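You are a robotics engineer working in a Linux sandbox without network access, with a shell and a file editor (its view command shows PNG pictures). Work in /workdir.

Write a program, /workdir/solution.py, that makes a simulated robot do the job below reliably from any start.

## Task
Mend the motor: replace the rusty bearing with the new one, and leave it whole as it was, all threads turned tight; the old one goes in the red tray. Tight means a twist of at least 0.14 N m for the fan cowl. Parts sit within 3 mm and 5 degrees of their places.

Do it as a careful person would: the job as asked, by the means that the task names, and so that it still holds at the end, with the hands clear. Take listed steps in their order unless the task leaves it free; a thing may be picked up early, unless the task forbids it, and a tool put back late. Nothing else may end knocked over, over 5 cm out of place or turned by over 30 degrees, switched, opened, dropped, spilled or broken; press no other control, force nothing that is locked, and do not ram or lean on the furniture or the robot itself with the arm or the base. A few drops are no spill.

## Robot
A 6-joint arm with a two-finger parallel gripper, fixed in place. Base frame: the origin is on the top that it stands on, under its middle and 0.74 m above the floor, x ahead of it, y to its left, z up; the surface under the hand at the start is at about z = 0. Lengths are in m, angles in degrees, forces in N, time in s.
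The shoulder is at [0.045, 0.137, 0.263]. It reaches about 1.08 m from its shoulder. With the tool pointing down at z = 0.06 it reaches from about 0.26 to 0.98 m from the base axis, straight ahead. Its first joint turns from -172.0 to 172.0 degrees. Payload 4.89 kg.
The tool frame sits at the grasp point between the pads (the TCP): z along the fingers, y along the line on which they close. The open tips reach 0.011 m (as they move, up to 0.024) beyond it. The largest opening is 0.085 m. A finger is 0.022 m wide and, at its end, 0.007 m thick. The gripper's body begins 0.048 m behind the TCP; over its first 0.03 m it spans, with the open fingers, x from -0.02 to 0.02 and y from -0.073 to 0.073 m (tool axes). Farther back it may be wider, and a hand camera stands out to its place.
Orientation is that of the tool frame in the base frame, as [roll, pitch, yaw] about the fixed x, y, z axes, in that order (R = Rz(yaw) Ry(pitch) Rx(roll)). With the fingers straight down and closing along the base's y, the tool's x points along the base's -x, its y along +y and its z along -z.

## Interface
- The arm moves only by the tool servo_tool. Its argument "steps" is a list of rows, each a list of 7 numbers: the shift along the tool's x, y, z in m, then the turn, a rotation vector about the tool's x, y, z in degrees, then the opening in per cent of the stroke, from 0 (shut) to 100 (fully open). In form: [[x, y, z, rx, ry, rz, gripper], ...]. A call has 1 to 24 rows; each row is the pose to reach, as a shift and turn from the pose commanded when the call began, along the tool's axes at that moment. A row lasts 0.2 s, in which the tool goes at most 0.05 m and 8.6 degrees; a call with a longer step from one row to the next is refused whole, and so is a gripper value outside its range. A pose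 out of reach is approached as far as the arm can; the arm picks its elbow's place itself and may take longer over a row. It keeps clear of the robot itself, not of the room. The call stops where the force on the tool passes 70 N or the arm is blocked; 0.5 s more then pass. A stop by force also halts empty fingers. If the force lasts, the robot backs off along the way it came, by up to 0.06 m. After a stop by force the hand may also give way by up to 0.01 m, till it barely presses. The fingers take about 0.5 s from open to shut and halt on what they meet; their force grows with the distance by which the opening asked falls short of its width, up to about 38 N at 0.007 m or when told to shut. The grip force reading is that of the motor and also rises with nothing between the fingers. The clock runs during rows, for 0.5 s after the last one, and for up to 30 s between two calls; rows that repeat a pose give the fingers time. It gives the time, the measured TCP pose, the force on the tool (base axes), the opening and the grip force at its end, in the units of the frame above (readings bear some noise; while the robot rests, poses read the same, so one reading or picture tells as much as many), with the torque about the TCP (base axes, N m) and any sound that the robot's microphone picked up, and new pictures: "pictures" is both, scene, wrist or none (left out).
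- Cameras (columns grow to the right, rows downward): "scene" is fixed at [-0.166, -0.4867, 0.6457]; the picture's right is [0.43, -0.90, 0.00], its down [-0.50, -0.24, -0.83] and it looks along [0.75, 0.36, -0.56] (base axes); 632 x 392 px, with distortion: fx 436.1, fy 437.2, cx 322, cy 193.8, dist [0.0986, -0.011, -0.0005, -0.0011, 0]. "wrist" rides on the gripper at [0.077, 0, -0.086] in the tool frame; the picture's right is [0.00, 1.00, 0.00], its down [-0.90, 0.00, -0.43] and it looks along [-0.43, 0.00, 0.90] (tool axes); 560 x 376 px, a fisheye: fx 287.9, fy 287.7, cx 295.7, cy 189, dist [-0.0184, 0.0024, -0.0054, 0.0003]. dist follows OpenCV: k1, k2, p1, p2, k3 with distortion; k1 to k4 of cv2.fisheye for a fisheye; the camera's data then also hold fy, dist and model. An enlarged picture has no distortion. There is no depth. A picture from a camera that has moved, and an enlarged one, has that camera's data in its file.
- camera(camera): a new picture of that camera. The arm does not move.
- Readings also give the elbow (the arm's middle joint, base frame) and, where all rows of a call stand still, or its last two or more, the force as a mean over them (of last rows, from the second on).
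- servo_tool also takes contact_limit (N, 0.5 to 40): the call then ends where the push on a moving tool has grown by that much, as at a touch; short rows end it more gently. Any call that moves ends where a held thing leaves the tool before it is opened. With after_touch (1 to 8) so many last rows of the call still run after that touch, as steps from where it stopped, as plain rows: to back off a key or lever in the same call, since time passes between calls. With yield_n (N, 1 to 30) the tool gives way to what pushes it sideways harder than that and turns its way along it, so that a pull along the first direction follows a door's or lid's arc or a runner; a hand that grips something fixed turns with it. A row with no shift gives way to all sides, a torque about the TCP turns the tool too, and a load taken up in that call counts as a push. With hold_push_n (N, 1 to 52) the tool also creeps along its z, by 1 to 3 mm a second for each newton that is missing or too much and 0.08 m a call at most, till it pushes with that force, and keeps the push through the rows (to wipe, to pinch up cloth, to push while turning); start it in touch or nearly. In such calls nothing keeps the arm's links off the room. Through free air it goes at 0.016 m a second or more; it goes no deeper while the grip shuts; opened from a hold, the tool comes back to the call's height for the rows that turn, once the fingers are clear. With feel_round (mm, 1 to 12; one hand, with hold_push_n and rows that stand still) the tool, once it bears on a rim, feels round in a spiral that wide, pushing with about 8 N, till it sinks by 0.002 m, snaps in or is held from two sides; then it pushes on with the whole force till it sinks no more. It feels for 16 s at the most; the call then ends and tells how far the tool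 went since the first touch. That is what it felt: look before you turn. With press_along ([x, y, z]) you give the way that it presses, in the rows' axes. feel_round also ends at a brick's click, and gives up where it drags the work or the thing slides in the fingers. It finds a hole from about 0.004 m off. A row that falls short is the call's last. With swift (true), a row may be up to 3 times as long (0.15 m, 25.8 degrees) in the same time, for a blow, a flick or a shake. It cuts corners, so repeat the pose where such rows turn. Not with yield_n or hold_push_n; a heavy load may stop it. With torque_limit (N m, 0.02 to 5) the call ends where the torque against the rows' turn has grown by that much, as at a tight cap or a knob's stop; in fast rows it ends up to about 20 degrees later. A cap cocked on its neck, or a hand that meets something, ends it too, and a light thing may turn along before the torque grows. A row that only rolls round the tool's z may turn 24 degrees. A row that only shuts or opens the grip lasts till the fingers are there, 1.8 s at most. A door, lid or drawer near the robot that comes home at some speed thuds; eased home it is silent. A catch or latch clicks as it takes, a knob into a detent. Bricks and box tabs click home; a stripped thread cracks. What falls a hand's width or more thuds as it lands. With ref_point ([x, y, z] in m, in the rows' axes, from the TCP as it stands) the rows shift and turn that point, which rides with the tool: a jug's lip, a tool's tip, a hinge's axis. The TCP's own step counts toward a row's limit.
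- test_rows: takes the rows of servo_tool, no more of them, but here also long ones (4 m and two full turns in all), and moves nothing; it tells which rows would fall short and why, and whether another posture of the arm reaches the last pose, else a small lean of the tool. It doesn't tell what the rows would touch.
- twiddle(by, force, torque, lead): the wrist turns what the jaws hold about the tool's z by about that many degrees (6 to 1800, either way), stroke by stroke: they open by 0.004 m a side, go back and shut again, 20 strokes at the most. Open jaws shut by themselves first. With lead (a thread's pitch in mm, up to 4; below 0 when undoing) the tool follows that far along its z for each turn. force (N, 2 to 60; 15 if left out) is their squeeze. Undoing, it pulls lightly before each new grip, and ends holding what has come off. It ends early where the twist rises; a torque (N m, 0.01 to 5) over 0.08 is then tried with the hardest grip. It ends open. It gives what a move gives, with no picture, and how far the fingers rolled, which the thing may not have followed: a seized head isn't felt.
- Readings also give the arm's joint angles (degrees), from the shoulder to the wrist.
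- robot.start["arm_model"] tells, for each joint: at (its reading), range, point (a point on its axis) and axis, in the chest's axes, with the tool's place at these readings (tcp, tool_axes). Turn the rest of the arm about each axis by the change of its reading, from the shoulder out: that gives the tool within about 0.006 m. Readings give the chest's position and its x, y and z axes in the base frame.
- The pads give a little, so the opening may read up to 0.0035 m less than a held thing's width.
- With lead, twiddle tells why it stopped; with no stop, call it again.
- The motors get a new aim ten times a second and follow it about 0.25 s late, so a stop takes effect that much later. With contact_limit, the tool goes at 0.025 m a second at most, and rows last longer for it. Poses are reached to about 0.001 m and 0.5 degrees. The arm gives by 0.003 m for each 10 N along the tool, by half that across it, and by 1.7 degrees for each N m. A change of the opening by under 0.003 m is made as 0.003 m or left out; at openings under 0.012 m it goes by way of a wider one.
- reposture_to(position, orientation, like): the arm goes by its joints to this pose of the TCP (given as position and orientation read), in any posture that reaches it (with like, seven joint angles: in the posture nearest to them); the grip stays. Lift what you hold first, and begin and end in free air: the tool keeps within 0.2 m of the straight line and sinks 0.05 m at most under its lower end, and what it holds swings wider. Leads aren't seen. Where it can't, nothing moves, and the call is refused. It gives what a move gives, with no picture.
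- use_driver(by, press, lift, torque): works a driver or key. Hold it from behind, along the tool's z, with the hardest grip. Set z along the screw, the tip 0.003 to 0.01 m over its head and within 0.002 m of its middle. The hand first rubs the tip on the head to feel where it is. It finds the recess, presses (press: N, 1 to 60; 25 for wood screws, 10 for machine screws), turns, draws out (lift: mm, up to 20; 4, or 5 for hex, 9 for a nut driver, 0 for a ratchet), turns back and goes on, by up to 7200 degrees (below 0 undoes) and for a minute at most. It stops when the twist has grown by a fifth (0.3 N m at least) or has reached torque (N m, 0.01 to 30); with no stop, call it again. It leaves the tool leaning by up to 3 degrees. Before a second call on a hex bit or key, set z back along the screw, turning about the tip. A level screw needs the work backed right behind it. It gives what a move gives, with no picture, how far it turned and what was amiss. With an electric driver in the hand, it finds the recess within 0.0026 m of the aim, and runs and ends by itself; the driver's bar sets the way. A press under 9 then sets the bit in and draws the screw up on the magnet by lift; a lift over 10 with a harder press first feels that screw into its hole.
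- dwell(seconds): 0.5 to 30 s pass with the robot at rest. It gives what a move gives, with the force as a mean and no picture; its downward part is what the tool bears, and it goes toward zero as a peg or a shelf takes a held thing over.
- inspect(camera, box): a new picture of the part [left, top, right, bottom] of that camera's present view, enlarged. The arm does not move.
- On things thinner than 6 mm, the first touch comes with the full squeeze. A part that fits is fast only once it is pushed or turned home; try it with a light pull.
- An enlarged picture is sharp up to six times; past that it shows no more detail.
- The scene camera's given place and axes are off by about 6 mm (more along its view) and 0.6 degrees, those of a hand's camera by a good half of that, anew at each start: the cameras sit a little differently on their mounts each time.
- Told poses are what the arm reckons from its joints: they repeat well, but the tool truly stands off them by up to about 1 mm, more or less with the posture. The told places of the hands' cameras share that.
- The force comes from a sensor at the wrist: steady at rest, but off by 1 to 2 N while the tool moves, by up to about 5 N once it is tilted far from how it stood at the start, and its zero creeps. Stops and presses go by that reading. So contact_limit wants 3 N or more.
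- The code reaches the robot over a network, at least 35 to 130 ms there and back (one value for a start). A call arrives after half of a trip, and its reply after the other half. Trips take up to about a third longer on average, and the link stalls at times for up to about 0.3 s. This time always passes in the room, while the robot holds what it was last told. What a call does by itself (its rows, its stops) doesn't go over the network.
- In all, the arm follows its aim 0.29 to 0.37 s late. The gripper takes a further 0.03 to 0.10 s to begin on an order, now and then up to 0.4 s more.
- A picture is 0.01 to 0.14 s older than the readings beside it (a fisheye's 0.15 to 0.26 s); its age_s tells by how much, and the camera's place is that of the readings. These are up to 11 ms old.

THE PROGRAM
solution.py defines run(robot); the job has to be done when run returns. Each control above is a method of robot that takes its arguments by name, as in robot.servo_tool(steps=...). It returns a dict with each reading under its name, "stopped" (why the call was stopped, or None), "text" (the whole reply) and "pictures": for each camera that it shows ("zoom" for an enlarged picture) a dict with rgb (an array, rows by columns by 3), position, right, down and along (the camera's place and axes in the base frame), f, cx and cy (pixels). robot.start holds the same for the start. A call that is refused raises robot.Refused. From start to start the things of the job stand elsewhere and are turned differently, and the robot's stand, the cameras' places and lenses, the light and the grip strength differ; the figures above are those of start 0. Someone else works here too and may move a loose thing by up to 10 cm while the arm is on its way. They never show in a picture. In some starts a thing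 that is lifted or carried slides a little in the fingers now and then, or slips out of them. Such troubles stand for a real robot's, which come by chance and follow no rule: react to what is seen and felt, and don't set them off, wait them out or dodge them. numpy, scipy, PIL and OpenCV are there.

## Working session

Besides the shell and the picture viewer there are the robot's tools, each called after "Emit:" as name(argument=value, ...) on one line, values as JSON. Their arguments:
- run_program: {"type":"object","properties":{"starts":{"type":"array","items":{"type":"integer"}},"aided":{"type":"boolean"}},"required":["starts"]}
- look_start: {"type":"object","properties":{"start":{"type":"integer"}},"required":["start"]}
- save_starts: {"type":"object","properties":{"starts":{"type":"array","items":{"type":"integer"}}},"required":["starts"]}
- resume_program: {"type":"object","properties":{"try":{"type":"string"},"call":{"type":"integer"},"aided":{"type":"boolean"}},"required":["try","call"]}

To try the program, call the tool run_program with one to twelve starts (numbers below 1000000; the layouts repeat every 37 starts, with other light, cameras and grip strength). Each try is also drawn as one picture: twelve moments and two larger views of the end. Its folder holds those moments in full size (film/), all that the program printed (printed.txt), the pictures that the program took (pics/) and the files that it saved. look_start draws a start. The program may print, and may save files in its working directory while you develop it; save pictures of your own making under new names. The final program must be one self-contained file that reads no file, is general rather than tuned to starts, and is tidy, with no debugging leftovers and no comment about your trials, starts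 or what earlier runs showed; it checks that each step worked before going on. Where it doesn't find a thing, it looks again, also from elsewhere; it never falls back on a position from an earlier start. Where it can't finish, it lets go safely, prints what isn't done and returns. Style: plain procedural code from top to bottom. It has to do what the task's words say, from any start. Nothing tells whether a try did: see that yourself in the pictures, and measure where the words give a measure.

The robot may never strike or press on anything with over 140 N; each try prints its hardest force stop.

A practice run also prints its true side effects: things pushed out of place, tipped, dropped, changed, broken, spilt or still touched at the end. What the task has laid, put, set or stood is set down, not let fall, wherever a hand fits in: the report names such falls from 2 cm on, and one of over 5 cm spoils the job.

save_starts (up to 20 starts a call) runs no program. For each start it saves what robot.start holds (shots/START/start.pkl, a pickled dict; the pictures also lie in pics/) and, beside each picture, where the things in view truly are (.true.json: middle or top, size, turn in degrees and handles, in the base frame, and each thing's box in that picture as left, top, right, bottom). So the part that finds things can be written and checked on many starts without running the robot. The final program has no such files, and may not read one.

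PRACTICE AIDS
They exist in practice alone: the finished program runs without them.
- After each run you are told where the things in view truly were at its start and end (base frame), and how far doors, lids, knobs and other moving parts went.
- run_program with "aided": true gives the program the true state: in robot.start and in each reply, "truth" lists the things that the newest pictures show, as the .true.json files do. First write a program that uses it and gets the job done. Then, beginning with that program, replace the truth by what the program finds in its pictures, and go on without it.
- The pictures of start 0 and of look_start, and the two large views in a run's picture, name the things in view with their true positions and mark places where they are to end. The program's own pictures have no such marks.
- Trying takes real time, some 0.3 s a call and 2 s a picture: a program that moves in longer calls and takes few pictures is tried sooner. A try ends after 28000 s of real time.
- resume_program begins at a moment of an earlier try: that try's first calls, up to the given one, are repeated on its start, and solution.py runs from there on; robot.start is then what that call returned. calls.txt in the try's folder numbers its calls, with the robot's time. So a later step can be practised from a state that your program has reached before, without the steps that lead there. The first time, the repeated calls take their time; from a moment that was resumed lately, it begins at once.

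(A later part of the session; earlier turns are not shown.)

```bash
cd /workdir; sed -n 1,420p dev/main.py
```

```text
"""Replace the rusty rear bearing of a small upright motor.

The cowl is unscrewed, the fan, the end shield and the old bearing are pulled off the shaft, and
the motor is built up again round the new bearing. Every part is found by the concentric rings on
its upper face. Lengths are in m, angles in degrees, forces in N.
"""
from collections import namedtuple
from types import SimpleNamespace

import cv2
import numpy as np
from scipy import ndimage
from scipy.optimize import least_squares
from scipy.spatial.transform import Rotation

# seat: height of the part's underside on the motor; reach: TCP above that underside in a grip;
# rings: radii of the circular edges on its upper face; press_gap: opening to press it home with.
Part = namedtuple("Part", "name width height seat reach rings press_gap")
COWL = Part("fan cowl", 0.056, 0.056, 0.088, 0.040, (0.028, 0.0236, 0.0196, 0.01755, 0.01355, 0.01155), None)
FAN = Part("fan", 0.046, 0.014, 0.122, 0.0235, (0.02305, 0.02095, 0.00825, 0.00405), 0.014)
SHIELD = Part("end shield", 0.050, 0.023, 0.096, 0.0235, (0.01945, 0.00575), 0.019)
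OLD = Part("rusty bearing", 0.030, 0.009, 0.106, 0.0225, (0.015, 0.01245, 0.0077, 0.005), None)
NEW = Part("new bearing", 0.030, 0.009, 0.106, 0.0245, (0.0144, 0.0124, 0.00755, 0.0057), 0.014)

SHAFT_TIP = 0.138
COWL_TOP = COWL.seat + COWL.height
COWL_TWIST = 0.25
TRAY_FLOOR = 0.004
SIGN_DISTANCE = 0.43  # the sign over the bench's back edge hangs this far behind the motor
CARRY_HEIGHT, SURVEY_HEIGHT, SIGN_CLEARANCE = 0.21, 0.36, 0.58

STROKE = 0.085
FINGERTIP = 0.0242  # the nearly shut fingers end this far beyond the TCP
BASE_AXIS = np.array([0.06, 0.0])
SHOULDER_OFFSET = 0.1335
UP = np.array([0.0, 0.0, 1.0])
TRIES = 5

arm = SimpleNamespace()  # the robot, its last reading and the pose commanded to it
bench = SimpleNamespace()  # what has been found on the bench so far


class Unfinished(Exception):
    """The job cannot go on."""


class Retry(Exception):
    """The part is not where or as it should be and has to be taken afresh."""


# ---------------------------------------------------------------- pictures

def project(pic, points):
    """Pixels of points of the base frame."""
    axes = np.array([pic["right"], pic["down"], pic["along"]])
    local = (np.asarray(points, float) - pic["position"]) @ axes.T
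    x, y = np.moveaxis(local[..., :2] / np.maximum(local[..., 2:], 1e-6), -1, 0)
    radius = np.maximum(np.hypot(x, y), 1e-9)
    if pic.get("model") == "fisheye":
        angle = np.arctan(radius)
        scale = angle * np.polyval([*pic["dist"][::-1], 1], angle**2) / radius
        u, v = x * scale, y * scale
    else:
        k1, k2, p1, p2, k3 = pic.get("dist", [0] * 5)
        scale = np.polyval([k3, k2, k1, 1], radius**2)
        u = x * scale + 2 * p1 * x * y + p2 * (radius**2 + 2 * x * x)
        v = y * scale + 2 * p2 * x * y + p1 * (radius**2 + 2 * y * y)
    pixels = np.stack([pic["cx"] + pic["f"] * u, pic["cy"] + pic.get("fy", pic["f"]) * v], -1)
    return np.where((radius < 1.6)[..., None], pixels, -9.0)


def colours(pic, points):
    """Colours seen at an array of points; NaN outside the picture."""
    pixels = project(pic, points).astype(np.float32)
    rgb = cv2.remap(pic["rgb"].astype(np.float32), pixels.reshape(len(pixels), -1, 2), None,
                    cv2.INTER_LINEAR, borderValue=(np.nan,) * 3)
    return rgb.reshape(*pixels.shape[:-1], 3)


def smoothed(pic):
    return dict(pic, rgb=cv2.GaussianBlur(pic["rgb"], (5, 5), 0.9))


def is_green(rgb):
    red, green, blue = np.moveaxis(rgb, -1, 0)
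    return (green**2 > 1.25 * (red + 2) * (blue + 2)) & (green > 0.93 * np.maximum(red, blue))


def is_red(rgb):
    red, green, blue = np.moveaxis(rgb, -1, 0)
    return (red > 1.7 * np.maximum(green, blue) + 8) & (green < 1.35 * blue + 6)


def level_grid(centre, span, pitch):
    ticks = np.arange(-int(span / pitch), int(span / pitch) + 1) * pitch
    x, y = np.meshgrid(ticks, ticks, indexing="ij")
    return np.stack([x, y, np.zeros_like(x)], -1) + centre


def circle(radius, count=72):
    angles = np.linspace(0, 2 * np.pi, count, endpoint=False)
    return radius * np.stack([np.cos(angles), np.sin(angles), np.zeros(count)], -1)


def peaks(scores, grid, count, apart):
    """The best points of a scored grid, as (score, point), at some distance from each other."""
    found = []
    for _ in range(count):
        found.append((scores.max(), grid.reshape(-1, 3)[scores.argmax()]))
        scores = np.where(np.linalg.norm(grid - found[-1][1], axis=-1) < apart, 0, scores)
    return found


def motor_candidates(pic):
    """Places where a black cylinder seems to stand over a dark plate on the green bench."""
    pic = smoothed(pic)
    grid = level_grid(np.zeros(3), 0.85, 0.005)
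    toward = (pic["position"] - grid) * [1, 1, 0]
    toward /= np.linalg.norm(toward, axis=-1, keepdims=True) + 1e-9
    across = np.cross(UP, toward)
    level = np.median(pic["rgb"][is_green(pic["rgb"].astype(float))][:, 1])

    def sample(offsets):
        return np.stack([colours(pic, grid + a * toward + b * across + z * UP) for a, b, z in offsets])

    def dark(rgb, limit):
        return ((rgb.max(-1) < limit * level) & ~is_green(rgb)).mean(0)

    cowl = sample([(0, b, z) for b in (-0.02, 0, 0.02) for z in (0.095, 0.115, 0.135)])
    beside = sample([(0, -0.04, 0.12), (0, 0.04, 0.12), (-0.04, 0, COWL_TOP)])
    plate = sample([p + 0.01 * UP for p in circle(0.046, 8) if p[0] > -0.01])
    around = sample([p for p in circle(0.1, 16) if p[0] > -0.01])
    scores = 2 * dark(cowl, 0.75) + 1 - dark(beside, 0.75) + dark(plate, 1.3) + is_green(around).mean(0)
    in_reach = np.abs(np.linalg.norm(grid, axis=-1) - 0.58) < 0.27
    return [point[:2] for _, point in peaks(ndimage.gaussian_filter(scores, 1) * in_reach, grid, 3, 0.08)]


def red_tray(pic, near, span):
    """Middle of the largest broad red patch, or None."""
    grid = level_grid([*near, 0.02], span, 0.002)
    red = ndimage.binary_fill_holes(is_red(colours(smoothed(pic), grid)))
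    labels, count = ndimage.label(ndimage.binary_opening(red, iterations=10))
    if not count:
        return None
    patch = labels == 1 + np.bincount(labels.ravel())[1:].argmax()
    return grid[patch].mean(0)[:2] if patch.sum() * 0.002**2 > 0.004 else None


def ring_scores(pic, radii, centre, span, pitch):
    """For each point of a level grid, how well edges run round it at the given radii (up to 1)."""
    grid = level_grid(centre, span + max(radii), pitch)
    view = cv2.GaussianBlur(np.log(colours(pic, grid) + 12), (5, 5), 0.9)
    slope = np.nan_to_num(np.gradient(view, axis=0) + 1j * np.gradient(view, axis=1))
    edges = (slope**2).sum(-1) / ((np.abs(slope) ** 2).sum(-1) + 0.006)
    offsets = level_grid(np.zeros(3), max(radii) + 2 * pitch, pitch) @ [1, 1j, 0]
    bands = [np.clip(1 - np.abs(np.abs(offsets) - radius) / pitch, 0, 1) for radius in radii]
    kernel = np.mean([band / band.sum() for band in bands], 0) * np.exp(2j * np.angle(offsets))
    scores = cv2.filter2D(edges.real, -1, kernel.real) + cv2.filter2D(edges.imag, -1, kernel.imag)
    return np.where(np.abs(grid - centre).max(-1) <= span, scores, 0), grid


def fit_rings(pic, radii, centre):
    """Fit concentric circles to the edges near them: centre, normal and share of them seen."""
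    spokes = np.tile(circle(1.0), (len(radii), 1))
    sizes = np.repeat(radii, len(spokes) // len(radii))
    first = np.array([*centre, 0, 0])

    def lean(pose):
        return Rotation.from_rotvec([*pose[3:], 0])

    def misfit(pose, rays, wanted):
        normal = lean(pose).apply(UP)
        hits = rays * ((pose[:3] - pic["position"]) @ normal / (rays @ normal))[:, None] + pic["position"]
        prior = (pose - first) * [0.02, 0.02, 0.02, 0.002, 0.002]
        return np.r_[np.linalg.norm(hits - pose[:3], axis=1) - wanted, prior]

    pose = first
    for window in (0.0014, 0.001, 0.0007):
        lengths = sizes[:, None] + np.arange(-window, window, 0.00005)
        lines = pose[:3] + lean(pose).apply(spokes)[:, None] * lengths[..., None]
        profile = cv2.GaussianBlur(np.log(colours(pic, lines) + 12), (9, 1), 2)
        contrast = np.nan_to_num(np.linalg.norm(profile[:, 8:] - profile[:, :-8], axis=-1))
        edge = contrast.argmax(1)
        sharp = (contrast.max(1) > 0.06) & (edge > 0) & (edge < contrast.shape[1] - 1)
        rays = lines[np.arange(len(lines)), edge + 4][sharp] - pic["position"]
        fit = least_squares(misfit, pose, args=(rays, sizes[sharp]), loss="cauchy", f_scale=0.00015,
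                            x_scale=[0.001] * 3 + [0.03] * 2)
        pose = fit.x
    return pose[:3], lean(pose).apply(UP), (np.abs(fit.fun[:-5]) < 0.0003).sum() / len(sizes)


def colour_fits(pic, part, top):
    """Tell apart the parts whose rings are alike."""
    red, green, blue = np.median(np.nan_to_num(colours(pic, top + circle(0.01))), 0)
    if part is SHIELD:
        return green > 70 and blue < 1.5 * red and green < 1.3 * red
    if part in (OLD, NEW):
        return (blue > 1.35 * max(red, green)) == (part is NEW)
    return True


def face_in(pic, part, guess, span, rises):
    """Middle and normal of a part's upper face near a guess, tried at several heights; or None."""
    trials = [ring_scores(pic, part.rings, guess + rise * UP, span, 0.0005) for rise in rises]
    score, centre = max((peaks(scores, grid, 1, 0)[0] for scores, grid in trials), key=lambda peak: peak[0])
    top, normal, share = fit_rings(pic, part.rings, centre)
    if score < 0.3 or share < 0.55 or not colour_fits(pic, part, top):
        return None
    return SimpleNamespace(top=top, normal=normal, tilt=np.degrees(np.arccos(normal[2])))


# ---------------------------------------------------------------- the arm

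def call(control, **arguments):
    arm.reading = getattr(arm.robot, control)(**arguments)
    arm.snapped |= "snap" in arm.reading["text"]
    return arm.reading


def measured_place():
    return np.array(arm.reading["position"], float)


def measured_turn():
    return Rotation.from_euler("xyz", arm.reading["orientation"], degrees=True)


def adopt_measured_pose():
    arm.place, arm.turn = measured_place(), measured_turn()


def push():
    """Force with which the hand presses down."""
    return arm.reading["wrist_force"][2]


def first_joint(place):
    x, y = place[:2] - BASE_AXIS
    return np.degrees(np.arctan2(y, x) - np.arcsin(min(1, SHOULDER_OFFSET / np.hypot(x, y))))


def at_ease(xy, nearest=0.36, farthest=0.83):
    """The nearest place at which the arm is neither folded back nor stretched out."""
    distance = np.linalg.norm(xy - BASE_AXIS)
    return BASE_AXIS + (xy - BASE_AXIS) * np.clip(distance, nearest, farthest) / distance


def pointing_down(place, roll):
    """The fingers straight down at a place, with the last joint at the given angle."""
    return Rotation.from_euler("xyz", [180, 0, 180 + first_joint(place) - roll], degrees=True)


def camera_toward(place, way):
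    """The fingers straight down, the camera on the given side as far as the last joint allows."""
    roll = first_joint(place) - np.degrees(np.arctan2(-way[1], -way[0]))
    return pointing_down(place, np.clip((roll + 180) % 360 - 180, -150, 150))


def path_to(place, turn):
    """Shift and swing to a pose in the tool's axes, rolling the way round that the wrist can."""
    swing = (arm.turn.inv() * turn).as_rotvec(degrees=True)
    roll = arm.reading["joint angles"][-1] + swing[2] + first_joint(place) - first_joint(arm.place)
    if abs(roll) > 180 and abs(swing[2]) > 20:
        swing *= 1 - 360 / np.linalg.norm(swing)
    return arm.turn.inv().apply(place - arm.place), swing


def move(place=None, turn=None, step=0.04, **options):
    """Go straight to a pose and let the arm settle; return whether a touch ended the move."""
    place = arm.place if place is None else np.array(place, float)
    turn = arm.turn if turn is None else turn
    for _ in range(20):
        shift, swing = path_to(place, turn)
        count = int(max(1, np.ceil(np.linalg.norm(shift) / step - 0.01), np.ceil(np.linalg.norm(swing) / 8)))
        shares = np.minimum(np.arange(1, min(count + 2, 22) + 1) / count, 1)
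        rows = [[*(share * shift).tolist(), *(share * swing).tolist(), arm.opening] for share in shares]
        reading = call("servo_tool", steps=rows, **options)
        stop, way, done = reading["stopped"] or "", arm.turn.apply(shift), shares[-1]
        if "measured one" in stop:
            adopt_measured_pose()
        else:
            if stop:
                done = np.clip((measured_place() - arm.place) @ way / (way @ way + 1e-12), 0, 1)
            arm.place = arm.place + done * way
            arm.turn = arm.turn * Rotation.from_rotvec(done * swing, degrees=True)
        if "out of reach" in reading["text"] or "passed its limit" in stop or "blocked" in stop:
            adopt_measured_pose()
            raise Unfinished("the arm cannot go where it has to")
        if arm.held and abs(reading["grip_width"] - arm.held.width) > 0.005:
            arm.held = None
            raise Retry("it slipped out of the fingers")
        if "left the tool" not in stop and (stop or done == 1):
            return bool(stop)
    raise Unfinished("a move does not come to its end")


def at_height(z):
    return np.array([*arm.place[:2], z])


def rise(z, step=0.02):
    if arm.place[2] < z:
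        move(at_height(z), step=step)


def lower(z, step=0.005):
    """Go down feeling for a touch; return whether there was one."""
    return move(at_height(z), step=step, contact_limit=4)


def open_to(width):
    arm.opening = float(min(100, 100 * width / STROKE))
    arm.held = None
    move()


def go_over(xy, z, turn=None):
    """Cross at a safe height and come down to z over a place."""
    height = max(z, CARRY_HEIGHT, arm.place[2])
    turn = working_turn(xy) if turn is None else turn
    if np.linalg.norm(xy - arm.place[:2]) < 0.02 and (arm.turn.inv() * turn).magnitude() < 0.2:
        height = max(z, arm.place[2])
    rise(min(height, CARRY_HEIGHT + 0.02) if np.linalg.norm(arm.place[:2] - BASE_AXIS) < 0.4 else height)
    move([*xy, height], turn)
    if np.linalg.norm(measured_place() - arm.place) > 0.0012 or (measured_turn().inv() * turn).magnitude() > 0.012:
        adopt_measured_pose()
        move([*xy, height], turn)
    if height > z + 0.001 and move([*xy, z], step=0.01, contact_limit=6):
        rise(CARRY_HEIGHT)
        raise Retry("something is in the way")


def working_turn(xy):
    """Keep the camera's side of the hand away from the leaflet, or from the motor when beside it."""
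    outward = xy - bench.motor
    return camera_toward(xy, outward if 0.02 < np.linalg.norm(outward) < 0.16 else bench.front)


def reachable(place, turn):
    shift, swing = path_to(np.array(place), turn)
    reply = arm.robot.test_rows(steps=[[*shift.tolist(), *swing.tolist(), arm.opening]])
    return "short" not in reply["text"]


# ---------------------------------------------------------------- looking

def corrected(pic):
    return dict(pic, position=pic["position"] + measured_turn().apply(arm.camera_error))


def wrist_picture():
    return corrected(arm.robot.camera(camera="wrist")["pictures"]["wrist"])


def close_up(point, radius):
    """An enlarged wrist picture of the surroundings of a point."""
    start = arm.robot.start
    lens = start["pictures"]["wrist"]
    since = measured_turn() * Rotation.from_euler("xyz", start["orientation"], degrees=True).inv()
    lens = dict(lens, position=measured_place() + since.apply(lens["position"] - start["position"]),
                **{axis: since.apply(lens[axis]) for axis in ("right", "down", "along")})
    size = np.array(lens["rgb"].shape[1::-1])
    half = int(np.clip(lens["f"] * radius / np.linalg.norm(point - lens["position"]), 20, size.min() / 2))
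    middle = np.clip(project(lens, point), half, size - half).astype(int)
    reply = arm.robot.inspect(camera="wrist", box=[*(middle - half).tolist(), *(middle + half).tolist()])
    return corrected(reply["pictures"]["zoom"])


def look_at(part, guess, span=0.012, rises=(-0.005, 0, 0.005)):
    """The part's upper face as a close-up shows it near a guess, or None."""
    guess = np.array(guess, float)
    return face_in(close_up(guess, part.width / 2 + span + 0.005), part, guess, span, rises)


def look_on_motor(part):
    """The part's upper face if the part is on the shaft, at its seat or above it."""
    top = part.seat + part.height
    go_over(bench.motor, max(0.19, top + 0.06))
    face = look_at(part, [*bench.motor, top + 0.008], rises=np.arange(-0.008, 0.013, 0.004))
    return face if face and np.linalg.norm(face.top[:2] - bench.motor) < 0.005 else None


def look_in_hand(part):
    """The upper face of the part between the fingers."""
    guess = measured_place() + (part.height - part.reach) * UP
    return look_at(part, guess, 0.008, (-0.008, -0.004, 0, 0.004))


def look_around(part):
    """The part's upper face if it lies anywhere in the wrist camera's view."""
    below = np.array([*arm.place[:2], part.height + 0.002])
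    scores, grid = ring_scores(wrist_picture(), part.rings, below, 0.33, 0.001)
    for score, point in peaks(scores, grid, 3, 0.02):
        face = score > 0.33 and look_at(part, point)
        if face:
            return face
    return None


def viewpoints(near):
    """Go to ever more places from which the bench round a point can be seen."""
    go_over(at_ease(near), CARRY_HEIGHT + 0.02)
    yield
    along = np.array([-bench.front[1], bench.front[0]])
    for xy in (bench.motor, *(bench.motor + 0.15 * bench.front + side * along for side in (0.25, -0.25))):
        xy = at_ease(xy, 0.42, 0.78)
        for roll in (-120, 0, 120):
            go_over(xy, SURVEY_HEIGHT, pointing_down(xy, roll))
            yield


def search_bench(part):
    for _ in viewpoints(bench.seen.get(part, bench.motor)):
        face = look_around(part)
        if face:
            bench.seen[part] = face.top[:2]
            return face
    raise Unfinished(f"the {part.name} is nowhere to be seen standing upright")
```

```bash
cd /workdir; sed -n 420,1000p dev/main.py
```

```text
def find_tray():
    """Stand over the red tray and note its middle."""
    for _ in viewpoints(bench.tray):
        for _ in range(3):
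            middle = red_tray(wrist_picture(), arm.place[:2], 0.35)
            if middle is None:
                break
            bench.tray = middle
            if np.linalg.norm(at_ease(middle) - arm.place[:2]) < 0.03:
                return
            go_over(at_ease(middle), CARRY_HEIGHT + 0.02)
    raise Unfinished("the red tray is nowhere to be seen")


def free_spot():
    """A place on the bare bench in front of the motor with room for a part and the fingers."""
    along = np.array([-bench.front[1], bench.front[0]])
    for side in (0, 0.12, -0.12):
        xy = at_ease(bench.motor + 0.23 * bench.front + side * along)
        go_over(xy, CARRY_HEIGHT + 0.02)
        grid = level_grid([*xy, 0], 0.3, 0.004)
        bare = ndimage.median_filter(is_green(colours(smoothed(wrist_picture()), grid)), 3)
        room = 0.004 * ndimage.distance_transform_edt(np.pad(bare, 1))[1:-1, 1:-1]
        offsets = grid[..., :2] - bench.motor
        distance = np.linalg.norm(offsets, axis=-1)
        usable = (room > 0.06) & (distance > 0.21) & (offsets @ bench.front > 0.12)
        usable &= np.abs(np.linalg.norm(grid[..., :2] - BASE_AXIS, axis=-1) - 0.6) < 0.23
        if usable.any():
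            return peaks((1 + np.minimum(room, 0.08) - 0.2 * distance) * usable, grid, 1, 0)[0][1][:2]
    raise Unfinished("there is no free place on the bench")


# ---------------------------------------------------------------- finding the motor

def approach(xy):
    """Bring the hand from its start to high over a place, keeping hand and upper arm off the sign."""
    here, z = arm.place[:2], arm.place[2]
    outward = (here - BASE_AXIS) / np.linalg.norm(here - BASE_AXIS)
    behind = (xy - here) @ bench.front - SIGN_DISTANCE
    if behind > 0:
        aside = here - np.clip(0.12 - behind, 0, 0.04) * bench.front
        way = [[*aside, z], [*aside, max(z, min(z + 0.12, 0.5))],
               [*at_ease(aside, 0, 0.49), SIGN_CLEARANCE], [*at_ease(xy, 0, 0.49), SIGN_CLEARANCE]]
    else:
        outward -= min(0, outward @ bench.front) * bench.front
        way = [[*(here + max(0, 0.45 - np.linalg.norm(here - BASE_AXIS)) * outward), z]]
    for place in [*way, [*xy, SURVEY_HEIGHT]]:
        if move(place, step=0.02, contact_limit=8):
            raise Unfinished("the way to the motor is blocked")


def calibrate(guess):
    """Find the motor's axis and the wrist camera's offset from three views of the cowl."""
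    blocks, tops = [], []
    for roll in (120, 0, -120):
        go_over(guess, CARRY_HEIGHT, pointing_down(guess, roll))
        face = look_at(COWL, [*guess, COWL_TOP], 0.016, (-0.008, -0.004, 0, 0.004, 0.008))
        if not face:
            return False
        blocks.append(np.hstack([-measured_turn().as_matrix(), np.eye(3)[:, :2]]))
        tops.append(face.top - COWL_TOP * UP)
    blocks, tops = np.vstack(blocks), np.concatenate(tops)
    answer = np.linalg.lstsq(blocks, tops, rcond=None)[0]
    if np.abs(blocks @ answer - tops).max() > 0.0015:
        return False
    arm.camera_error += answer[:3]
    bench.motor = answer[3:]
    return True


def find_motor():
    """Pick the motor and the red tray out of the scene picture, then measure from close by."""
    for attempt in range(3):
        scene = arm.robot.camera(camera="scene")["pictures"]["scene"]
        for guess in motor_candidates(scene):
            bench.tray = red_tray(scene, guess, 0.35)
            if bench.tray is None:
                continue
            x, y = (guess - bench.tray) / np.linalg.norm(guess - bench.tray)
            bench.motor, bench.front = guess, np.array([y, -x])
            approach(guess)
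            go_over(guess, SURVEY_HEIGHT - 0.04, pointing_down(guess, 120))
            face = look_at(COWL, [*guess, COWL_TOP], 0.06, (-0.007, 0, 0.007))
            if face and calibrate(face.top[:2]):
                return
            rise(SURVEY_HEIGHT)
        move(at_height(0.45 + 0.08 * attempt), step=0.02, contact_limit=8)
    raise Unfinished("the motor is nowhere to be seen")


# ---------------------------------------------------------------- handling the parts

def grasp(part, top):
    """Lower the open fingers round a part, see that it is still there and shut them."""
    open_to(part.width + 0.025)
    go_over(top[:2], max(arm.place[2] - 0.002, top[2] + 0.04))
    touched = lower(top[2] - part.height + part.reach, step=0.004)
    there = look_at(part, top, 0.008, (0,))
    if touched or not there or np.linalg.norm(there.top - top) > 0.004:
        raise Retry("it is not between the fingers")
    open_to(0)
    if abs(arm.reading["grip_width"] - part.width) > 0.004:
        raise Retry("the fingers did not get hold of it")
    arm.held = part


def unscrew():
    for _ in range(3):
        reading = call("twiddle", by=-1440, lead=-2, force=30, torque=0.6)
        adopt_measured_pose()
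        if "still held" in reading["text"]:
            return
    arm.held = None
    raise Retry("it does not come off its thread")


def pull_off():
    """Draw the held part up until it no longer clings to the motor."""
    start = measured_place()[2]
    while push() < -3 or measured_place()[2] < start + 0.004:
        if push() < -50 or arm.place[2] > start + 0.05:
            raise Retry("it is stuck")
        move(arm.place + 0.003 * UP, step=0.0015)


def take(part):
    """Get a part into the hand, from the motor or from wherever it lies."""
    open_to(STROKE)
    face = part in bench.on_motor and look_on_motor(part)
    if face:
        grasp(part, np.array([*bench.motor, face.top[2]]))
        if part is COWL:
            unscrew()
        else:
            pull_off()
        rise(SHAFT_TIP + part.reach + 0.015, step=0.005)
    else:
        bench.on_motor.discard(part)
        face = search_bench(part)
        go_over(face.top[:2], face.top[2] + 0.06)
        face = look_at(part, face.top)
        if not face:
            raise Retry("it is no longer where it was")
        grasp(part, face.top)
    rise(CARRY_HEIGHT)


def set_down(part, xy, floor, turn=None):
    """Stand the held part at a place and note where it is."""
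    bench.seen[part] = xy
    go_over(xy, floor + part.reach + 0.03, turn)
    if not lower(floor + part.reach - 0.008, step=0.002):
        raise Retry("nothing bears it")
    bench.on_motor.discard(part)
    open_to(part.width + 0.015)
    rise(floor + part.height + 0.06)


def park(part):
    spot = free_spot()
    set_down(part, spot, 0)
    if not look_at(part, [*spot, part.height]):
        raise Retry("it does not stand where it was put")


def scrap(part):
    """Lay the held part in the red tray, leaning the hand where the robot's base is in the way."""
    find_tray()
    outward = np.r_[bench.tray, 0] / np.linalg.norm(bench.tray)
    for lean, shift in ((0, 0), (10, 0.01), (20, 0.015), (30, 0.02)):
        xy = bench.tray + shift * outward[:2]
        turn = Rotation.from_rotvec(lean * np.cross(UP, outward), degrees=True) * working_turn(xy)
        if reachable([*xy, TRAY_FLOOR + part.reach - 0.01], turn):
            break
    else:
        raise Unfinished("the red tray is out of reach")
    set_down(part, xy, TRAY_FLOOR, turn)
    if not in_tray(part):
        raise Retry("it does not lie in the red tray")


def in_tray(part):
    find_tray()
    face = look_at(part, [*bench.tray, TRAY_FLOOR + part.height], 0.05, (0,))
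    return bool(face) and face.top[2] < TRAY_FLOOR + part.height + 0.01


def put_on_shaft(part):
    """Line the held part up with the shaft and lower it until it bears just above its seat."""
    bench.on_motor.add(part)
    go_over(bench.motor, SHAFT_TIP + part.reach + 0.02)
    face = look_in_hand(part)
    if not face or face.tilt > 6:
        park(part)
        raise Retry("it sits askew in the fingers")
    underside = face.top - part.height * face.normal - measured_place()
    move([*(bench.motor - underside[:2]), arm.place[2]])
    seated = part.seat - underside[2]
    lower(seated - 0.003, step=0.003)
    if measured_place()[2] > seated + 0.0045:
        move(hold_push_n=14, feel_round=3)
    if measured_place()[2] > seated + (0.018 if part is NEW else 0.007):
        rise(CARRY_HEIGHT, step=0.005)
        park(part)
        raise Retry("it does not go onto the shaft")


def press_home(part):
    """Press a part down the shaft with the fingertips, one on either side of the shaft."""
    home = part.seat + part.height + FINGERTIP
    open_to(part.width + 0.015)
    go_over(bench.motor, SHAFT_TIP + FINGERTIP + 0.012)
    open_to(part.press_gap)
    lower(home - 0.004, step=0.003)
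    if measured_place()[2] > home + (0.018 if part is NEW else 0.007):
        raise Retry("it stands too high to be pressed")
    while not (arm.snapped and part is not NEW) and arm.place[2] > home - 0.03:
        if push() > (42 if part is NEW and measured_place()[2] < home + 0.0015 else 52):
            break
        arm.opening = 100 * arm.reading["grip_width"] / STROKE
        move(arm.place - 0.002 * UP, step=0.001)
    gap = measured_place()[2] - home
    rise(measured_place()[2] + 0.003, step=0.005)
    rise(CARRY_HEIGHT - 0.02)
    if gap > 0.002 or not (arm.snapped or part is NEW):
        raise Retry("it did not go home")


def screw_on(part):
    """Turn the held cowl onto its thread, then try that it bears the twist."""
    for _ in range(2):
        reading = call("twiddle", by=1440, lead=2, force=30, torque=COWL_TWIST)
        if "rose" in reading["text"]:
            break
    adopt_measured_pose()
    open_to(0)
    for _ in range(12):
        move(turn=arm.turn * Rotation.from_rotvec([0, 0, 0.7], degrees=True))
        twist = arm.reading["moment"][2]
        if twist > 0.8 * COWL_TWIST:
            break
    open_to(STROKE)
    if twist < 0.8 * COWL_TWIST:
        raise Retry("it does not turn tight")


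def refit(part):
    arm.snapped = False
    put_on_shaft(part)
    if part is COWL:
        screw_on(part)
    else:
        press_home(part)
    open_to(STROKE)
    face = look_on_motor(part)
    if not face or face.tilt > 4 or face.top[2] > part.seat + part.height + 0.003:
        raise Retry("it does not sit in its place")


def relax():
    """Take the strain off the arm, open the fingers and lift them clear."""
    arm.held = None
    move(measured_place())
    open_to(min(STROKE, arm.reading["grip_width"] + 0.015))
    rise(CARRY_HEIGHT, step=0.01)


def handle(part, deliver):
    """Take a part and deliver it, beginning afresh whenever that goes wrong."""
    for _ in range(TRIES):
        try:
            if arm.held is not part:
                take(part)
            return deliver(part)
        except Retry as trouble:
            reason = f"{part.name}: {trouble}"
            print(reason)
            if arm.held is None or arm.place[2] < CARRY_HEIGHT - 0.001:
                relax()
    raise Unfinished(reason)


def let_go_safely():
    try:
        if arm.held:
            rise(CARRY_HEIGHT, step=0.005)
            set_down(arm.held, free_spot(), 0)
        relax()
    except (Unfinished, Retry, arm.robot.Refused) as trouble:
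        print(f"The hand could not be cleared: {trouble}.")


def run(robot):
    vars(arm).update(robot=robot, reading=robot.start, opening=100.0, held=None, snapped=False,
                     camera_error=np.zeros(3))
    vars(bench).update(on_motor={COWL, FAN, SHIELD, OLD}, seen={})
    adopt_measured_pose()
    steps = [(COWL, park), (FAN, park), (SHIELD, park), (OLD, scrap),
             (NEW, refit), (SHIELD, refit), (FAN, refit), (COWL, refit)]
    try:
        find_motor()
        search_bench(NEW)
        while steps:
            handle(*steps[0])
            steps.pop(0)
        steps.append((OLD, scrap))
        if not in_tray(OLD):
            handle(OLD, scrap)
        go_over(bench.motor, SURVEY_HEIGHT - 0.05)
        print("The motor is mended and the rusty bearing lies in the red tray.")
    except (Unfinished, Retry, robot.Refused) as trouble:
        let_go_safely()
        print(f"Stopped: {trouble}. Not done:", ", ".join(f"{do.__name__} the {part.name}" for part, do in steps))
```

```bash
cd /workdir; cat runs/015_start10/log.txt | cut -c1-260 | head -150
```

```text
1 find_motor camera
      true new bearing [0.773, -0.119, 0.009] tilt 0
      true motor fan [0.6, -0.165, 0.129] tilt 0
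      true fan cowl [0.6, -0.165, 0.116] tilt 0
      true leaflet [0.535, 0.067, 0.133] tilt 0
2 find_motor>approach t=3.1 p=[0.4624, 0.1928, 0.3376] o=[179.9, -0.1, -179.8] F=[-0.6, 0.1, -0.1] Mz=0.0 w=0.0852 j6=7.9 
3 find_motor>approach t=19.8 p=[0.6049, -0.1652, 0.3598] o=[179.9, 0.0, -179.8] F=[-0.4, 0.5, -0.1] Mz=0.0 w=0.0852 j6=-30.7 
      true white spares tray [0.773, -0.119, 0.007] tilt 0
      true red tray [0.36, -0.19, 0.015] tilt 0
4 find_motor>go_over t=24.8 p=[0.6051, -0.1652, 0.3597] o=[-179.8, 0.0, 29.7] F=[-0.4, 0.4, 0.1] Mz=0.01 w=0.0852 j6=119.8 
5 find_motor>go_over t=27.6 p=[0.6052, -0.1652, 0.3201] o=[-179.8, 0.0, 29.7] F=[-0.3, -0.1, 0.0] Mz=0.01 w=0.0852 j6=119.8 
6 find_motor>look_at>close_up inspect
      face fan cowl [ 0.5969 -0.1644  0.1403] share 0.76 tilt 0.7 OK
7 find_motor>calibrate>go_over t=29.4 p=[0.5974, -0.1642, 0.3202] o=[-179.8, 0.0, 29.2] F=[-0.2, 0.1, -0.1] Mz=0.01 w=0.0852 j6=120.0 
8 find_motor>calibrate>go_over t=35.0 p=[0.5971, -0.165, 0.2102] o=[-179.8, 0.0, 29.2] F=[-0.2, 0.2, 0.1] Mz=0.01 w=0.0852 j6=119.9 
9 calibrate>look_at>close_up inspect
      face fan cowl [ 0.5972 -0.1642  0.1405] share 0.81 tilt 0.3 OK
10 find_motor>calibrate>go_over t=39.6 p=[0.5969, -0.1649, 0.2098] o=[179.9, 0.0, 149.2] F=[0.3, 0.5, -0.2] Mz=0.0 w=0.0852 j6=-0.1 
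11 calibrate>look_at>close_up inspect
      face fan cowl [ 0.6022 -0.1666  0.1406] share 0.84 tilt 0.4 OK
12 find_motor>calibrate>go_over t=44.1 p=[0.597, -0.1649, 0.21] o=[179.9, 0.2, -91.0] F=[-0.4, -0.1, -0.1] Mz=0.01 w=0.0852 j6=-119.9 
13 calibrate>look_at>close_up inspect
      face fan cowl [ 0.6015 -0.1614  0.1409] share 0.87 tilt 0.5 OK
14 viewpoints>go_over>rise t=45.8 p=[0.5967, -0.1647, 0.2304] o=[179.9, 0.2, -91.0] F=[-0.2, 0.0, -0.2] Mz=-0.01 w=0.0852 j6=-119.9 
15 search_bench>viewpoints>go_over t=47.2 p=[0.6001, -0.1639, 0.2301] o=[179.9, 0.2, -84.2] F=[-0.2, -0.1, -0.4] Mz=0.0 w=0.0852 j6=-126.4 
16 search_bench>look_around>wrist_picture camera
17 look_around>look_at>close_up inspect
      face new bearing [ 0.7726 -0.1167  0.013 ] share 0.98 tilt 0.5 OK
18 take>open_to t=49.2 p=[0.6001, -0.164, 0.2301] o=[179.9, 0.2, -84.3] F=[-0.7, -0.1, -0.3] Mz=0.0 w=0.0852 j6=-126.4 
19 take>look_on_motor>go_over t=50.6 p=[0.6001, -0.164, 0.2301] o=[179.9, 0.2, -84.3] F=[-0.2, -0.2, -0.3] Mz=0.0 w=0.0852 j6=-126.4 
20 take>look_on_motor>go_over t=52.9 p=[0.6005, -0.1641, 0.2038] o=[179.9, 0.2, -84.3] F=[-0.2, 0.0, 0.1] Mz=0.02 w=0.0852 j6=-126.4 
21 look_on_motor>look_at>close_up inspect
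      face fan cowl [ 0.6004 -0.1639  0.1439] share 0.84 tilt 0.6 OK
22 take>grasp>open_to t=54.6 p=[0.6005, -0.164, 0.2038] o=[179.9, 0.2, -84.3] F=[-0.1, 0.2, 0.1] Mz=0.02 w=0.0812 j6=-126.4 
23 take>grasp>go_over t=56.0 p=[0.6005, -0.164, 0.2039] o=[179.9, 0.2, -84.3] F=[-0.2, 0.3, 0.2] Mz=0.02 w=0.0812 j6=-126.4 
24 take>grasp>go_over t=57.4 p=[0.6005, -0.1639, 0.2022] o=[179.9, 0.2, -84.3] F=[-0.2, 0.3, 0.1] Mz=0.02 w=0.0812 j6=-126.4 
25 take>grasp>lower t=62.4 p=[0.6004, -0.164, 0.1283] o=[179.9, 0.2, -84.3] F=[-0.6, 0.2, 0.1] Mz=0.0 w=0.0812 j6=-126.4 
26 grasp>look_at>close_up inspect
      face fan cowl [ 0.601  -0.1642  0.1438] share 0.85 tilt 0.8 OK
27 take>grasp>open_to t=64.2 p=[0.6006, -0.1641, 0.1287] o=[180.0, 0.2, -84.2] F=[-1.2, 0.3, 2.8] Mz=0.01 w=0.056 j6=-126.4 
28 take>unscrew t=125.5 p=[0.6005, -0.1641, 0.1377] o=[-179.9, 0.9, -64.0] F=[-0.3, -0.2, -1.2] Mz=-0.01 w=0.056 j6=-146.8 fingers rolled: -740.0 | strokes: 5 | stopped: it has come off its thread and is still held
      true fan cowl [0.6, -0.165, 0.124] tilt 0
29 take>rise t=129.1 p=[0.6004, -0.1641, 0.193] o=[-179.9, 0.9, -64.0] F=[0.1, -0.2, -1.2] Mz=-0.01 w=0.056 j6=-146.8 
      true fan cowl [0.6, -0.165, 0.179] tilt 0
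30 take>rise t=130.5 p=[0.6006, -0.1636, 0.2101] o=[-179.9, 0.9, -64.0] F=[-0.4, 0.4, -1.1] Mz=0.0 w=0.056 j6=-146.8 
      true fan cowl [0.6, -0.165, 0.196] tilt 0
31 free_spot>go_over>rise t=131.9 p=[0.6003, -0.1635, 0.23] o=[-179.9, 0.9, -64.0] F=[-0.3, -0.1, -1.2] Mz=-0.01 w=0.056 j6=-146.8 
      true fan cowl [0.6, -0.165, 0.216] tilt 0
32 park>free_spot>go_over t=134.3 p=[0.6243, -0.3927, 0.23] o=[-179.9, 0.2, -84.3] F=[-0.1, -0.1, -0.3] Mz=0.0 w=0.056 j6=-141.9 
      true fan cowl [0.623, -0.394, 0.216] tilt 1
33 park>free_spot>wrist_picture camera
      true rear end shield [0.6, -0.165, 0.108] tilt 0
34 park>set_down>go_over t=136.5 p=[0.4877, -0.3482, 0.2296] o=[-179.9, 0.2, -84.3] F=[0.0, -0.3, -0.5] Mz=0.0 w=0.056 j6=-149.0 
      true fan cowl [0.487, -0.349, 0.216] tilt 1
35 park>set_down>go_over t=144.1 p=[0.4881, -0.3487, 0.07] o=[-179.9, 0.2, -84.3] F=[-0.7, 0.1, -0.3] Mz=0.02 w=0.056 j6=-149.0 
      true fan cowl [0.487, -0.35, 0.056] tilt 1
36 park>set_down>lower t=148.1 p=[0.4883, -0.3487, 0.042] o=[-179.9, 0.2, -84.3] F=[-0.5, 0.1, 0.1] Mz=0.01 w=0.056 j6=-149.0 stopped in row 17: the force on the tool changed by as much as was asked; the commanded pose now lies on the row's line, as far al
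      true fan cowl [0.487, -0.35, 0.028] tilt 1
37 park>set_down>open_to t=149.7 p=[0.4883, -0.3487, 0.0419] o=[-179.9, 0.2, -84.3] F=[-0.5, 0.2, -0.1] Mz=0.01 w=0.0716 j6=-149.0 
38 park>set_down>rise t=151.7 p=[0.488, -0.3482, 0.1155] o=[-179.9, 0.2, -84.3] F=[-0.2, -0.4, -0.4] Mz=0.0 w=0.0716 j6=-149.0 
39 park>look_at>close_up inspect
      face fan cowl [ 0.4885 -0.3487  0.0553] share 0.93 tilt 0.3 OK
40 take>open_to t=153.6 p=[0.488, -0.3482, 0.1154] o=[-179.9, 0.2, -84.3] F=[-0.4, -0.2, -0.4] Mz=0.0 w=0.0852 j6=-149.0 
41 look_on_motor>go_over>rise t=155.8 p=[0.4879, -0.3488, 0.2099] o=[-179.9, 0.2, -84.3] F=[0.1, 0.1, -0.6] Mz=-0.02 w=0.0852 j6=-149.1 
42 take>look_on_motor>go_over t=158.2 p=[0.6, -0.1637, 0.2098] o=[-179.9, 0.2, -84.3] F=[-0.5, -0.3, 0.2] Mz=0.0 w=0.0852 j6=-126.4 
43 take>look_on_motor>go_over t=160.0 p=[0.5999, -0.1641, 0.1958] o=[-179.9, 0.2, -84.3] F=[-0.3, 0.0, -0.2] Mz=0.01 w=0.0852 j6=-126.5 
44 look_on_motor>look_at>close_up inspect
      face fan [ 0.6006 -0.164   0.136 ] share 0.81 tilt 0.6 OK
45 take>grasp>open_to t=161.9 p=[0.5999, -0.1641, 0.1959] o=[-179.9, 0.2, -84.3] F=[-0.1, 0.0, 0.0] Mz=0.01 w=0.0712 j6=-126.5 
46 take>grasp>go_over t=163.3 p=[0.5999, -0.1641, 0.1959] o=[-179.9, 0.2, -84.3] F=[-0.4, 0.0, 0.1] Mz=0.01 w=0.0712 j6=-126.5 
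47 take>grasp>go_over t=164.7 p=[0.5998, -0.164, 0.1937] o=[-179.9, 0.2, -84.3] F=[-0.4, 0.1, -0.5] Mz=0.01 w=0.0712 j6=-126.5 
48 take>grasp>lower t=168.5 p=[0.6003, -0.1641, 0.1448] o=[-179.9, 0.2, -84.3] F=[-0.7, -0.1, 0.0] Mz=0.01 w=0.0712 j6=-126.5 
49 grasp>look_at>close_up inspect
      face fan [ 0.601  -0.1644  0.1358] share 0.74 tilt 0.5 OK
50 take>grasp>open_to t=170.5 p=[0.6006, -0.1641, 0.1453] o=[-179.8, 0.2, -84.2] F=[-0.8, 0.0, -0.1] Mz=0.02 w=0.0456 j6=-126.5 
51 take>pull_off t=172.1 p=[0.6006, -0.1641, 0.1453] o=[-179.8, 0.2, -84.2] F=[0.2, -0.7, -9.2] Mz=0.02 w=0.0456 j6=-126.5 
52 take>pull_off t=173.7 p=[0.6006, -0.1641, 0.1453] o=[-179.9, 0.2, -84.2] F=[1.7, -1.3, -16.9] Mz=0.05 w=0.0456 j6=-126.5 
53 take>pull_off t=175.3 p=[0.6008, -0.1641, 0.1548] o=[-179.8, 0.1, -84.2] F=[-0.5, 0.1, -0.4] Mz=0.0 w=0.0456 j6=-126.5 heard: pop
      true motor fan [0.6, -0.165, 0.138] tilt 0
54 take>rise t=177.5 p=[0.6002, -0.1642, 0.1766] o=[-179.8, 0.2, -84.2] F=[-0.2, -0.1, -0.8] Mz=-0.01 w=0.0456 j6=-126.5 
      true motor fan [0.6, -0.165, 0.16] tilt 0
55 take>rise t=179.2 p=[0.5999, -0.1639, 0.21] o=[-179.8, 0.2, -84.2] F=[-0.5, -0.8, -0.4] Mz=-0.01 w=0.0456 j6=-126.5 
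      true motor fan [0.6, -0.165, 0.194] tilt 0
56 free_spot>go_over>rise t=180.6 p=[0.5999, -0.164, 0.2298] o=[-179.8, 0.2, -84.2] F=[-0.3, 0.2, -0.9] Mz=0.0 w=0.0456 j6=-126.5 
      true motor fan [0.6, -0.165, 0.214] tilt 0
57 park>free_spot>go_over t=183.0 p=[0.624, -0.3926, 0.2302] o=[-179.8, 0.1, -84.2] F=[-0.2, 0.5, 0.2] Mz=0.0 w=0.0456 j6=-141.9 
      true motor fan [0.623, -0.394, 0.214] tilt 0
58 park>free_spot>wrist_picture camera
59 park>set_down>go_over t=185.2 p=[0.7319, -0.3323, 0.2301] o=[-179.8, 0.2, -84.2] F=[-0.6, -0.4, 0.1] Mz=0.0 w=0.0456 j6=-132.5 
      true motor fan [0.731, -0.334, 0.214] tilt 0
60 park>set_down>go_over t=193.4 p=[0.7319, -0.3332, 0.0538] o=[-179.8, 0.2, -84.2] F=[-0.7, 0.0, -0.1] Mz=0.0 w=0.0456 j6=-132.5 
      true motor fan [0.732, -0.334, 0.037] tilt 0
61 park>set_down>lower t=197.7 p=[0.7323, -0.3333, 0.0233] o=[-179.8, 0.2, -84.2] F=[-0.1, 0.2, 0.2] Mz=0.02 w=0.0456 j6=-132.5 stopped in row 18: the force on the tool changed by as much as was asked; the commanded pose now lies on the row's line, as far al
      true motor fan [0.731, -0.334, 0.007] tilt 0
62 park>set_down>open_to t=199.7 p=[0.7323, -0.3333, 0.0233] o=[-179.8, 0.2, -84.2] F=[-0.5, 0.3, 0.0] Mz=0.0 w=0.0616 j6=-132.5 
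63 park>set_down>rise t=201.5 p=[0.7318, -0.3321, 0.074] o=[-179.8, 0.2, -84.2] F=[-0.3, 0.3, -0.8] Mz=0.0 w=0.0616 j6=-132.5 
64 park>look_at>close_up inspect
      face fan [ 0.7324 -0.3333  0.0138] share 0.84 tilt 0.2 OK
65 take>open_to t=203.3 p=[0.7318, -0.3321, 0.0739] o=[-179.8, 0.2, -84.2] F=[-0.2, 0.4, -0.9] Mz=-0.01 w=0.0852 j6=-132.5 
66 look_on_motor>go_over>rise t=206.0 p=[0.7321, -0.3325, 0.2097] o=[-179.8, 0.2, -84.2] F=[-0.2, -0.3, -0.4] Mz=-0.01 w=0.0852 j6=-132.5 
67 take>look_on_motor>go_over t=208.4 p=[0.5999, -0.1638, 0.21] o=[-179.8, 0.2, -84.2] F=[-0.4, -0.3, -0.5] Mz=0.0 w=0.0852 j6=-126.5 
68 take>look_on_motor>go_over t=210.4 p=[0.6002, -0.1645, 0.1899] o=[-179.8, 0.2, -84.2] F=[-0.4, -0.1, 0.5] Mz=0.01 w=0.0852 j6=-126.5 
69 look_on_motor>look_at>close_up inspect
      true rusty bearing [0.6, -0.165, 0.111] tilt 0
      face end shield [ 0.6006 -0.1632  0.1178] share 0.91 tilt 1.6 OK
70 take>grasp>open_to t=212.3 p=[0.6003, -0.1645, 0.1899] o=[-179.8, 0.2, -84.2] F=[-0.3, 0.1, 0.2] Mz=0.01 w=0.0752 j6=-126.5 
71 take>grasp>go_over t=213.7 p=[0.6003, -0.1645, 0.1899] o=[-179.8, 0.2, -84.2] F=[-0.1, 0.1, 0.3] Mz=0.01 w=0.0752 j6=-126.5 
72 take>grasp>go_over t=215.1 p=[0.6002, -0.1644, 0.1878] o=[-179.8, 0.2, -84.2] F=[-0.7, 0.2, 0.2] Mz=0.01 w=0.0752 j6=-126.5 
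73 take>grasp>lower t=219.9 p=[0.6003, -0.1643, 0.1183] o=[-179.8, 0.2, -84.2] F=[-0.9, 0.2, 0.1] Mz=0.0 w=0.0752 j6=-126.5 
74 grasp>look_at>close_up inspect
      face end shield [ 0.6007 -0.1638  0.119 ] share 0.86 tilt 0.8 OK
75 take>grasp>open_to t=221.7 p=[0.6004, -0.1644, 0.1187] o=[-179.8, 0.2, -84.2] F=[-1.3, 0.7, 2.7] Mz=0.0 w=0.0496 j6=-126.5 
76 take>pull_off t=223.3 p=[0.6004, -0.1644, 0.1187] o=[-179.8, 0.2, -84.2] F=[-0.4, -0.3, -5.9] Mz=0.0 w=0.0496 j6=-126.5 
77 take>pull_off t=224.9 p=[0.6004, -0.1644, 0.1187] o=[-179.8, 0.2, -84.2] F=[0.2, -0.7, -15.3] Mz=0.0 w=0.0496 j6=-126.5 
78 take>pull_off t=226.5 p=[0.6004, -0.1644, 0.1188] o=[-179.8, 0.1, -84.2] F=[1.6, -1.3, -23.4] Mz=0.03 w=0.0496 j6=-126.5 
79 take>pull_off t=228.2 p=[0.6006, -0.1646, 0.13] o=[-179.8, 0.1, -84.2] F=[-0.4, 0.0, -0.6] Mz=0.0 w=0.0496 j6=-126.5 heard: pop
      true rear end shield [0.6, -0.165, 0.119] tilt 1
80 take>rise t=231.4 p=[0.6001, -0.1642, 0.176] o=[-179.8, 0.2, -84.2] F=[-0.6, 0.0, -0.8] Mz=-0.01 w=0.0496 j6=-126.5 
      true rear end shield [0.6, -0.165, 0.165] tilt 1
81 take>rise t=233.0 p=[0.6, -0.1641, 0.21] o=[-179.8, 0.2, -84.2] F=[-0.2, -0.3, -1.0] Mz=0.0 w=0.0496 j6=-126.5 
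      true rear end shield [0.599, -0.165, 0.199] tilt 1
82 free_spot>go_over>rise t=234.4 p=[0.6, -0.164, 0.2299] o=[-179.8, 0.2, -84.2] F=[-0.5, 0.0, -0.7] Mz=-0.01 w=0.0496 j6=-126.5 
      true rear end shield [0.599, -0.165, 0.219] tilt 1
83 park>free_spot>go_over t=236.8 p=[0.6242, -0.3927, 0.2298] o=[-180.0, 0.0, -84.2] F=[-0.6, 0.7, -0.5] Mz=-0.01 w=0.0496 j6=-141.9 
      true rear end shield [0.623, -0.393, 0.219] tilt 1
84 park>free_spot>wrist_picture camera
85 park>set_down>go_over t=238.4 p=[0.5998, -0.3846, 0.2297] o=[-180.0, 0.0, -84.2] F=[-0.1, 0.2, -0.8] Mz=0.01 w=0.0496 j6=-142.9 
      true rear end shield [0.599, -0.385, 0.219] tilt 1
86 park>set_down>go_over t=246.7 p=[0.6, -0.385, 0.0532] o=[-180.0, 0.0, -84.2] F=[-0.3, 0.2, -0.6] Mz=0.0 w=0.0496 j6=-142.9 
      true rear end shield [0.599, -0.385, 0.042] tilt 1
87 park>set_down>lower t=250.8 p=[0.6005, -0.3846, 0.0228] o=[-180.0, 0.0, -84.2] F=[-0.6, 0.0, 0.2] Mz=0.0 w=0.0496 j6=-142.9 stopped in row 17: the force on the tool changed by as much as was asked; the commanded pose now lies on the row's line, as far al
      true rear end shield [0.6, -0.385, 0.012] tilt 1
88 park>set_down>open_to t=252.4 p=[0.6005, -0.3846, 0.0227] o=[-180.0, 0.0, -84.2] F=[-0.7, 0.1, 0.3] Mz=0.0 w=0.0648 j6=-142.9 
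89 park>set_down>rise t=254.2 p=[0.5997, -0.3843, 0.0831] o=[-180.0, 0.0, -84.2] F=[0.0, 0.4, -0.5] Mz=-0.02 w=0.0648 j6=-142.9 
90 park>look_at>close_up inspect
      face end shield [ 0.6004 -0.3835  0.0214] share 0.99 tilt 1.4 OK
91 take>open_to t=256.0 p=[0.5998, -0.3844, 0.083] o=[-180.0, 0.0, -84.2] F=[-0.2, 0.3, -0.2] Mz=-0.02 w=0.0848 j6=-142.9 
92 look_on_motor>go_over>rise t=258.6 p=[0.5995, -0.3843, 0.2103] o=[-180.0, 0.0, -84.2] F=[-0.3, 0.1, -0.7] Mz=-0.01 w=0.0848 j6=-142.9 
93 take>look_on_motor>go_over t=261.0 p=[0.6002, -0.164, 0.2099] o=[179.9, 0.0, -84.2] F=[-0.8, -0.1, -0.3] Mz=0.0 w=0.0848 j6=-126.4 
94 take>look_on_motor>go_over t=263.1 p=[0.6003, -0.1641, 0.1901] o=[179.9, 0.0, -84.2] F=[-0.3, 0.0, 0.6] Mz=0.0 w=0.0848 j6=-126.4 
95 look_on_motor>look_at>close_up inspect
      face rusty bearing [ 0.6006 -0.1644  0.116 ] share 0.72 tilt 0.8 OK
96 take>grasp>open_to t=264.9 p=[0.6003, -0.1641, 0.1902] o=[179.9, 0.0, -84.2] F=[-0.3, 0.3, 0.5] Mz=0.0 w=0.0548 j6=-126.4 
97 take>grasp>go_over t=266.3 p=[0.6003, -0.1641, 0.1902] o=[179.9, 0.0, -84.2] F=[-0.2, 0.2, 0.4] Mz=0.0 w=0.0548 j6=-126.4 
98 take>grasp>go_over t=267.7 p=[0.6003, -0.1641, 0.1879] o=[179.9, 0.0, -84.2] F=[-0.3, 0.4, 0.1] Mz=0.01 w=0.0548 j6=-126.4 
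99 take>grasp>lower t=271.9 p=[0.6001, -0.1639, 0.1299] o=[179.9, 0.0, -84.2] F=[-0.3, 0.1, 0.2] Mz=0.01 w=0.0548 j6=-126.4 
100 grasp>look_at>close_up inspect
      face rusty bearing [ 0.6008 -0.1639  0.1144] share 0.76 tilt 0.4 OK
101 take>grasp>open_to t=273.8 p=[0.6005, -0.1638, 0.1302] o=[-180.0, 0.0, -84.2] F=[1.8, 0.2, 1.0] Mz=-0.02 w=0.0296 j6=-126.4 
102 take>pull_off t=275.4 p=[0.6005, -0.1638, 0.1302] o=[-180.0, 0.0, -84.2] F=[0.3, -0.4, -5.9] Mz=0.0 w=0.0296 j6=-126.4 
```

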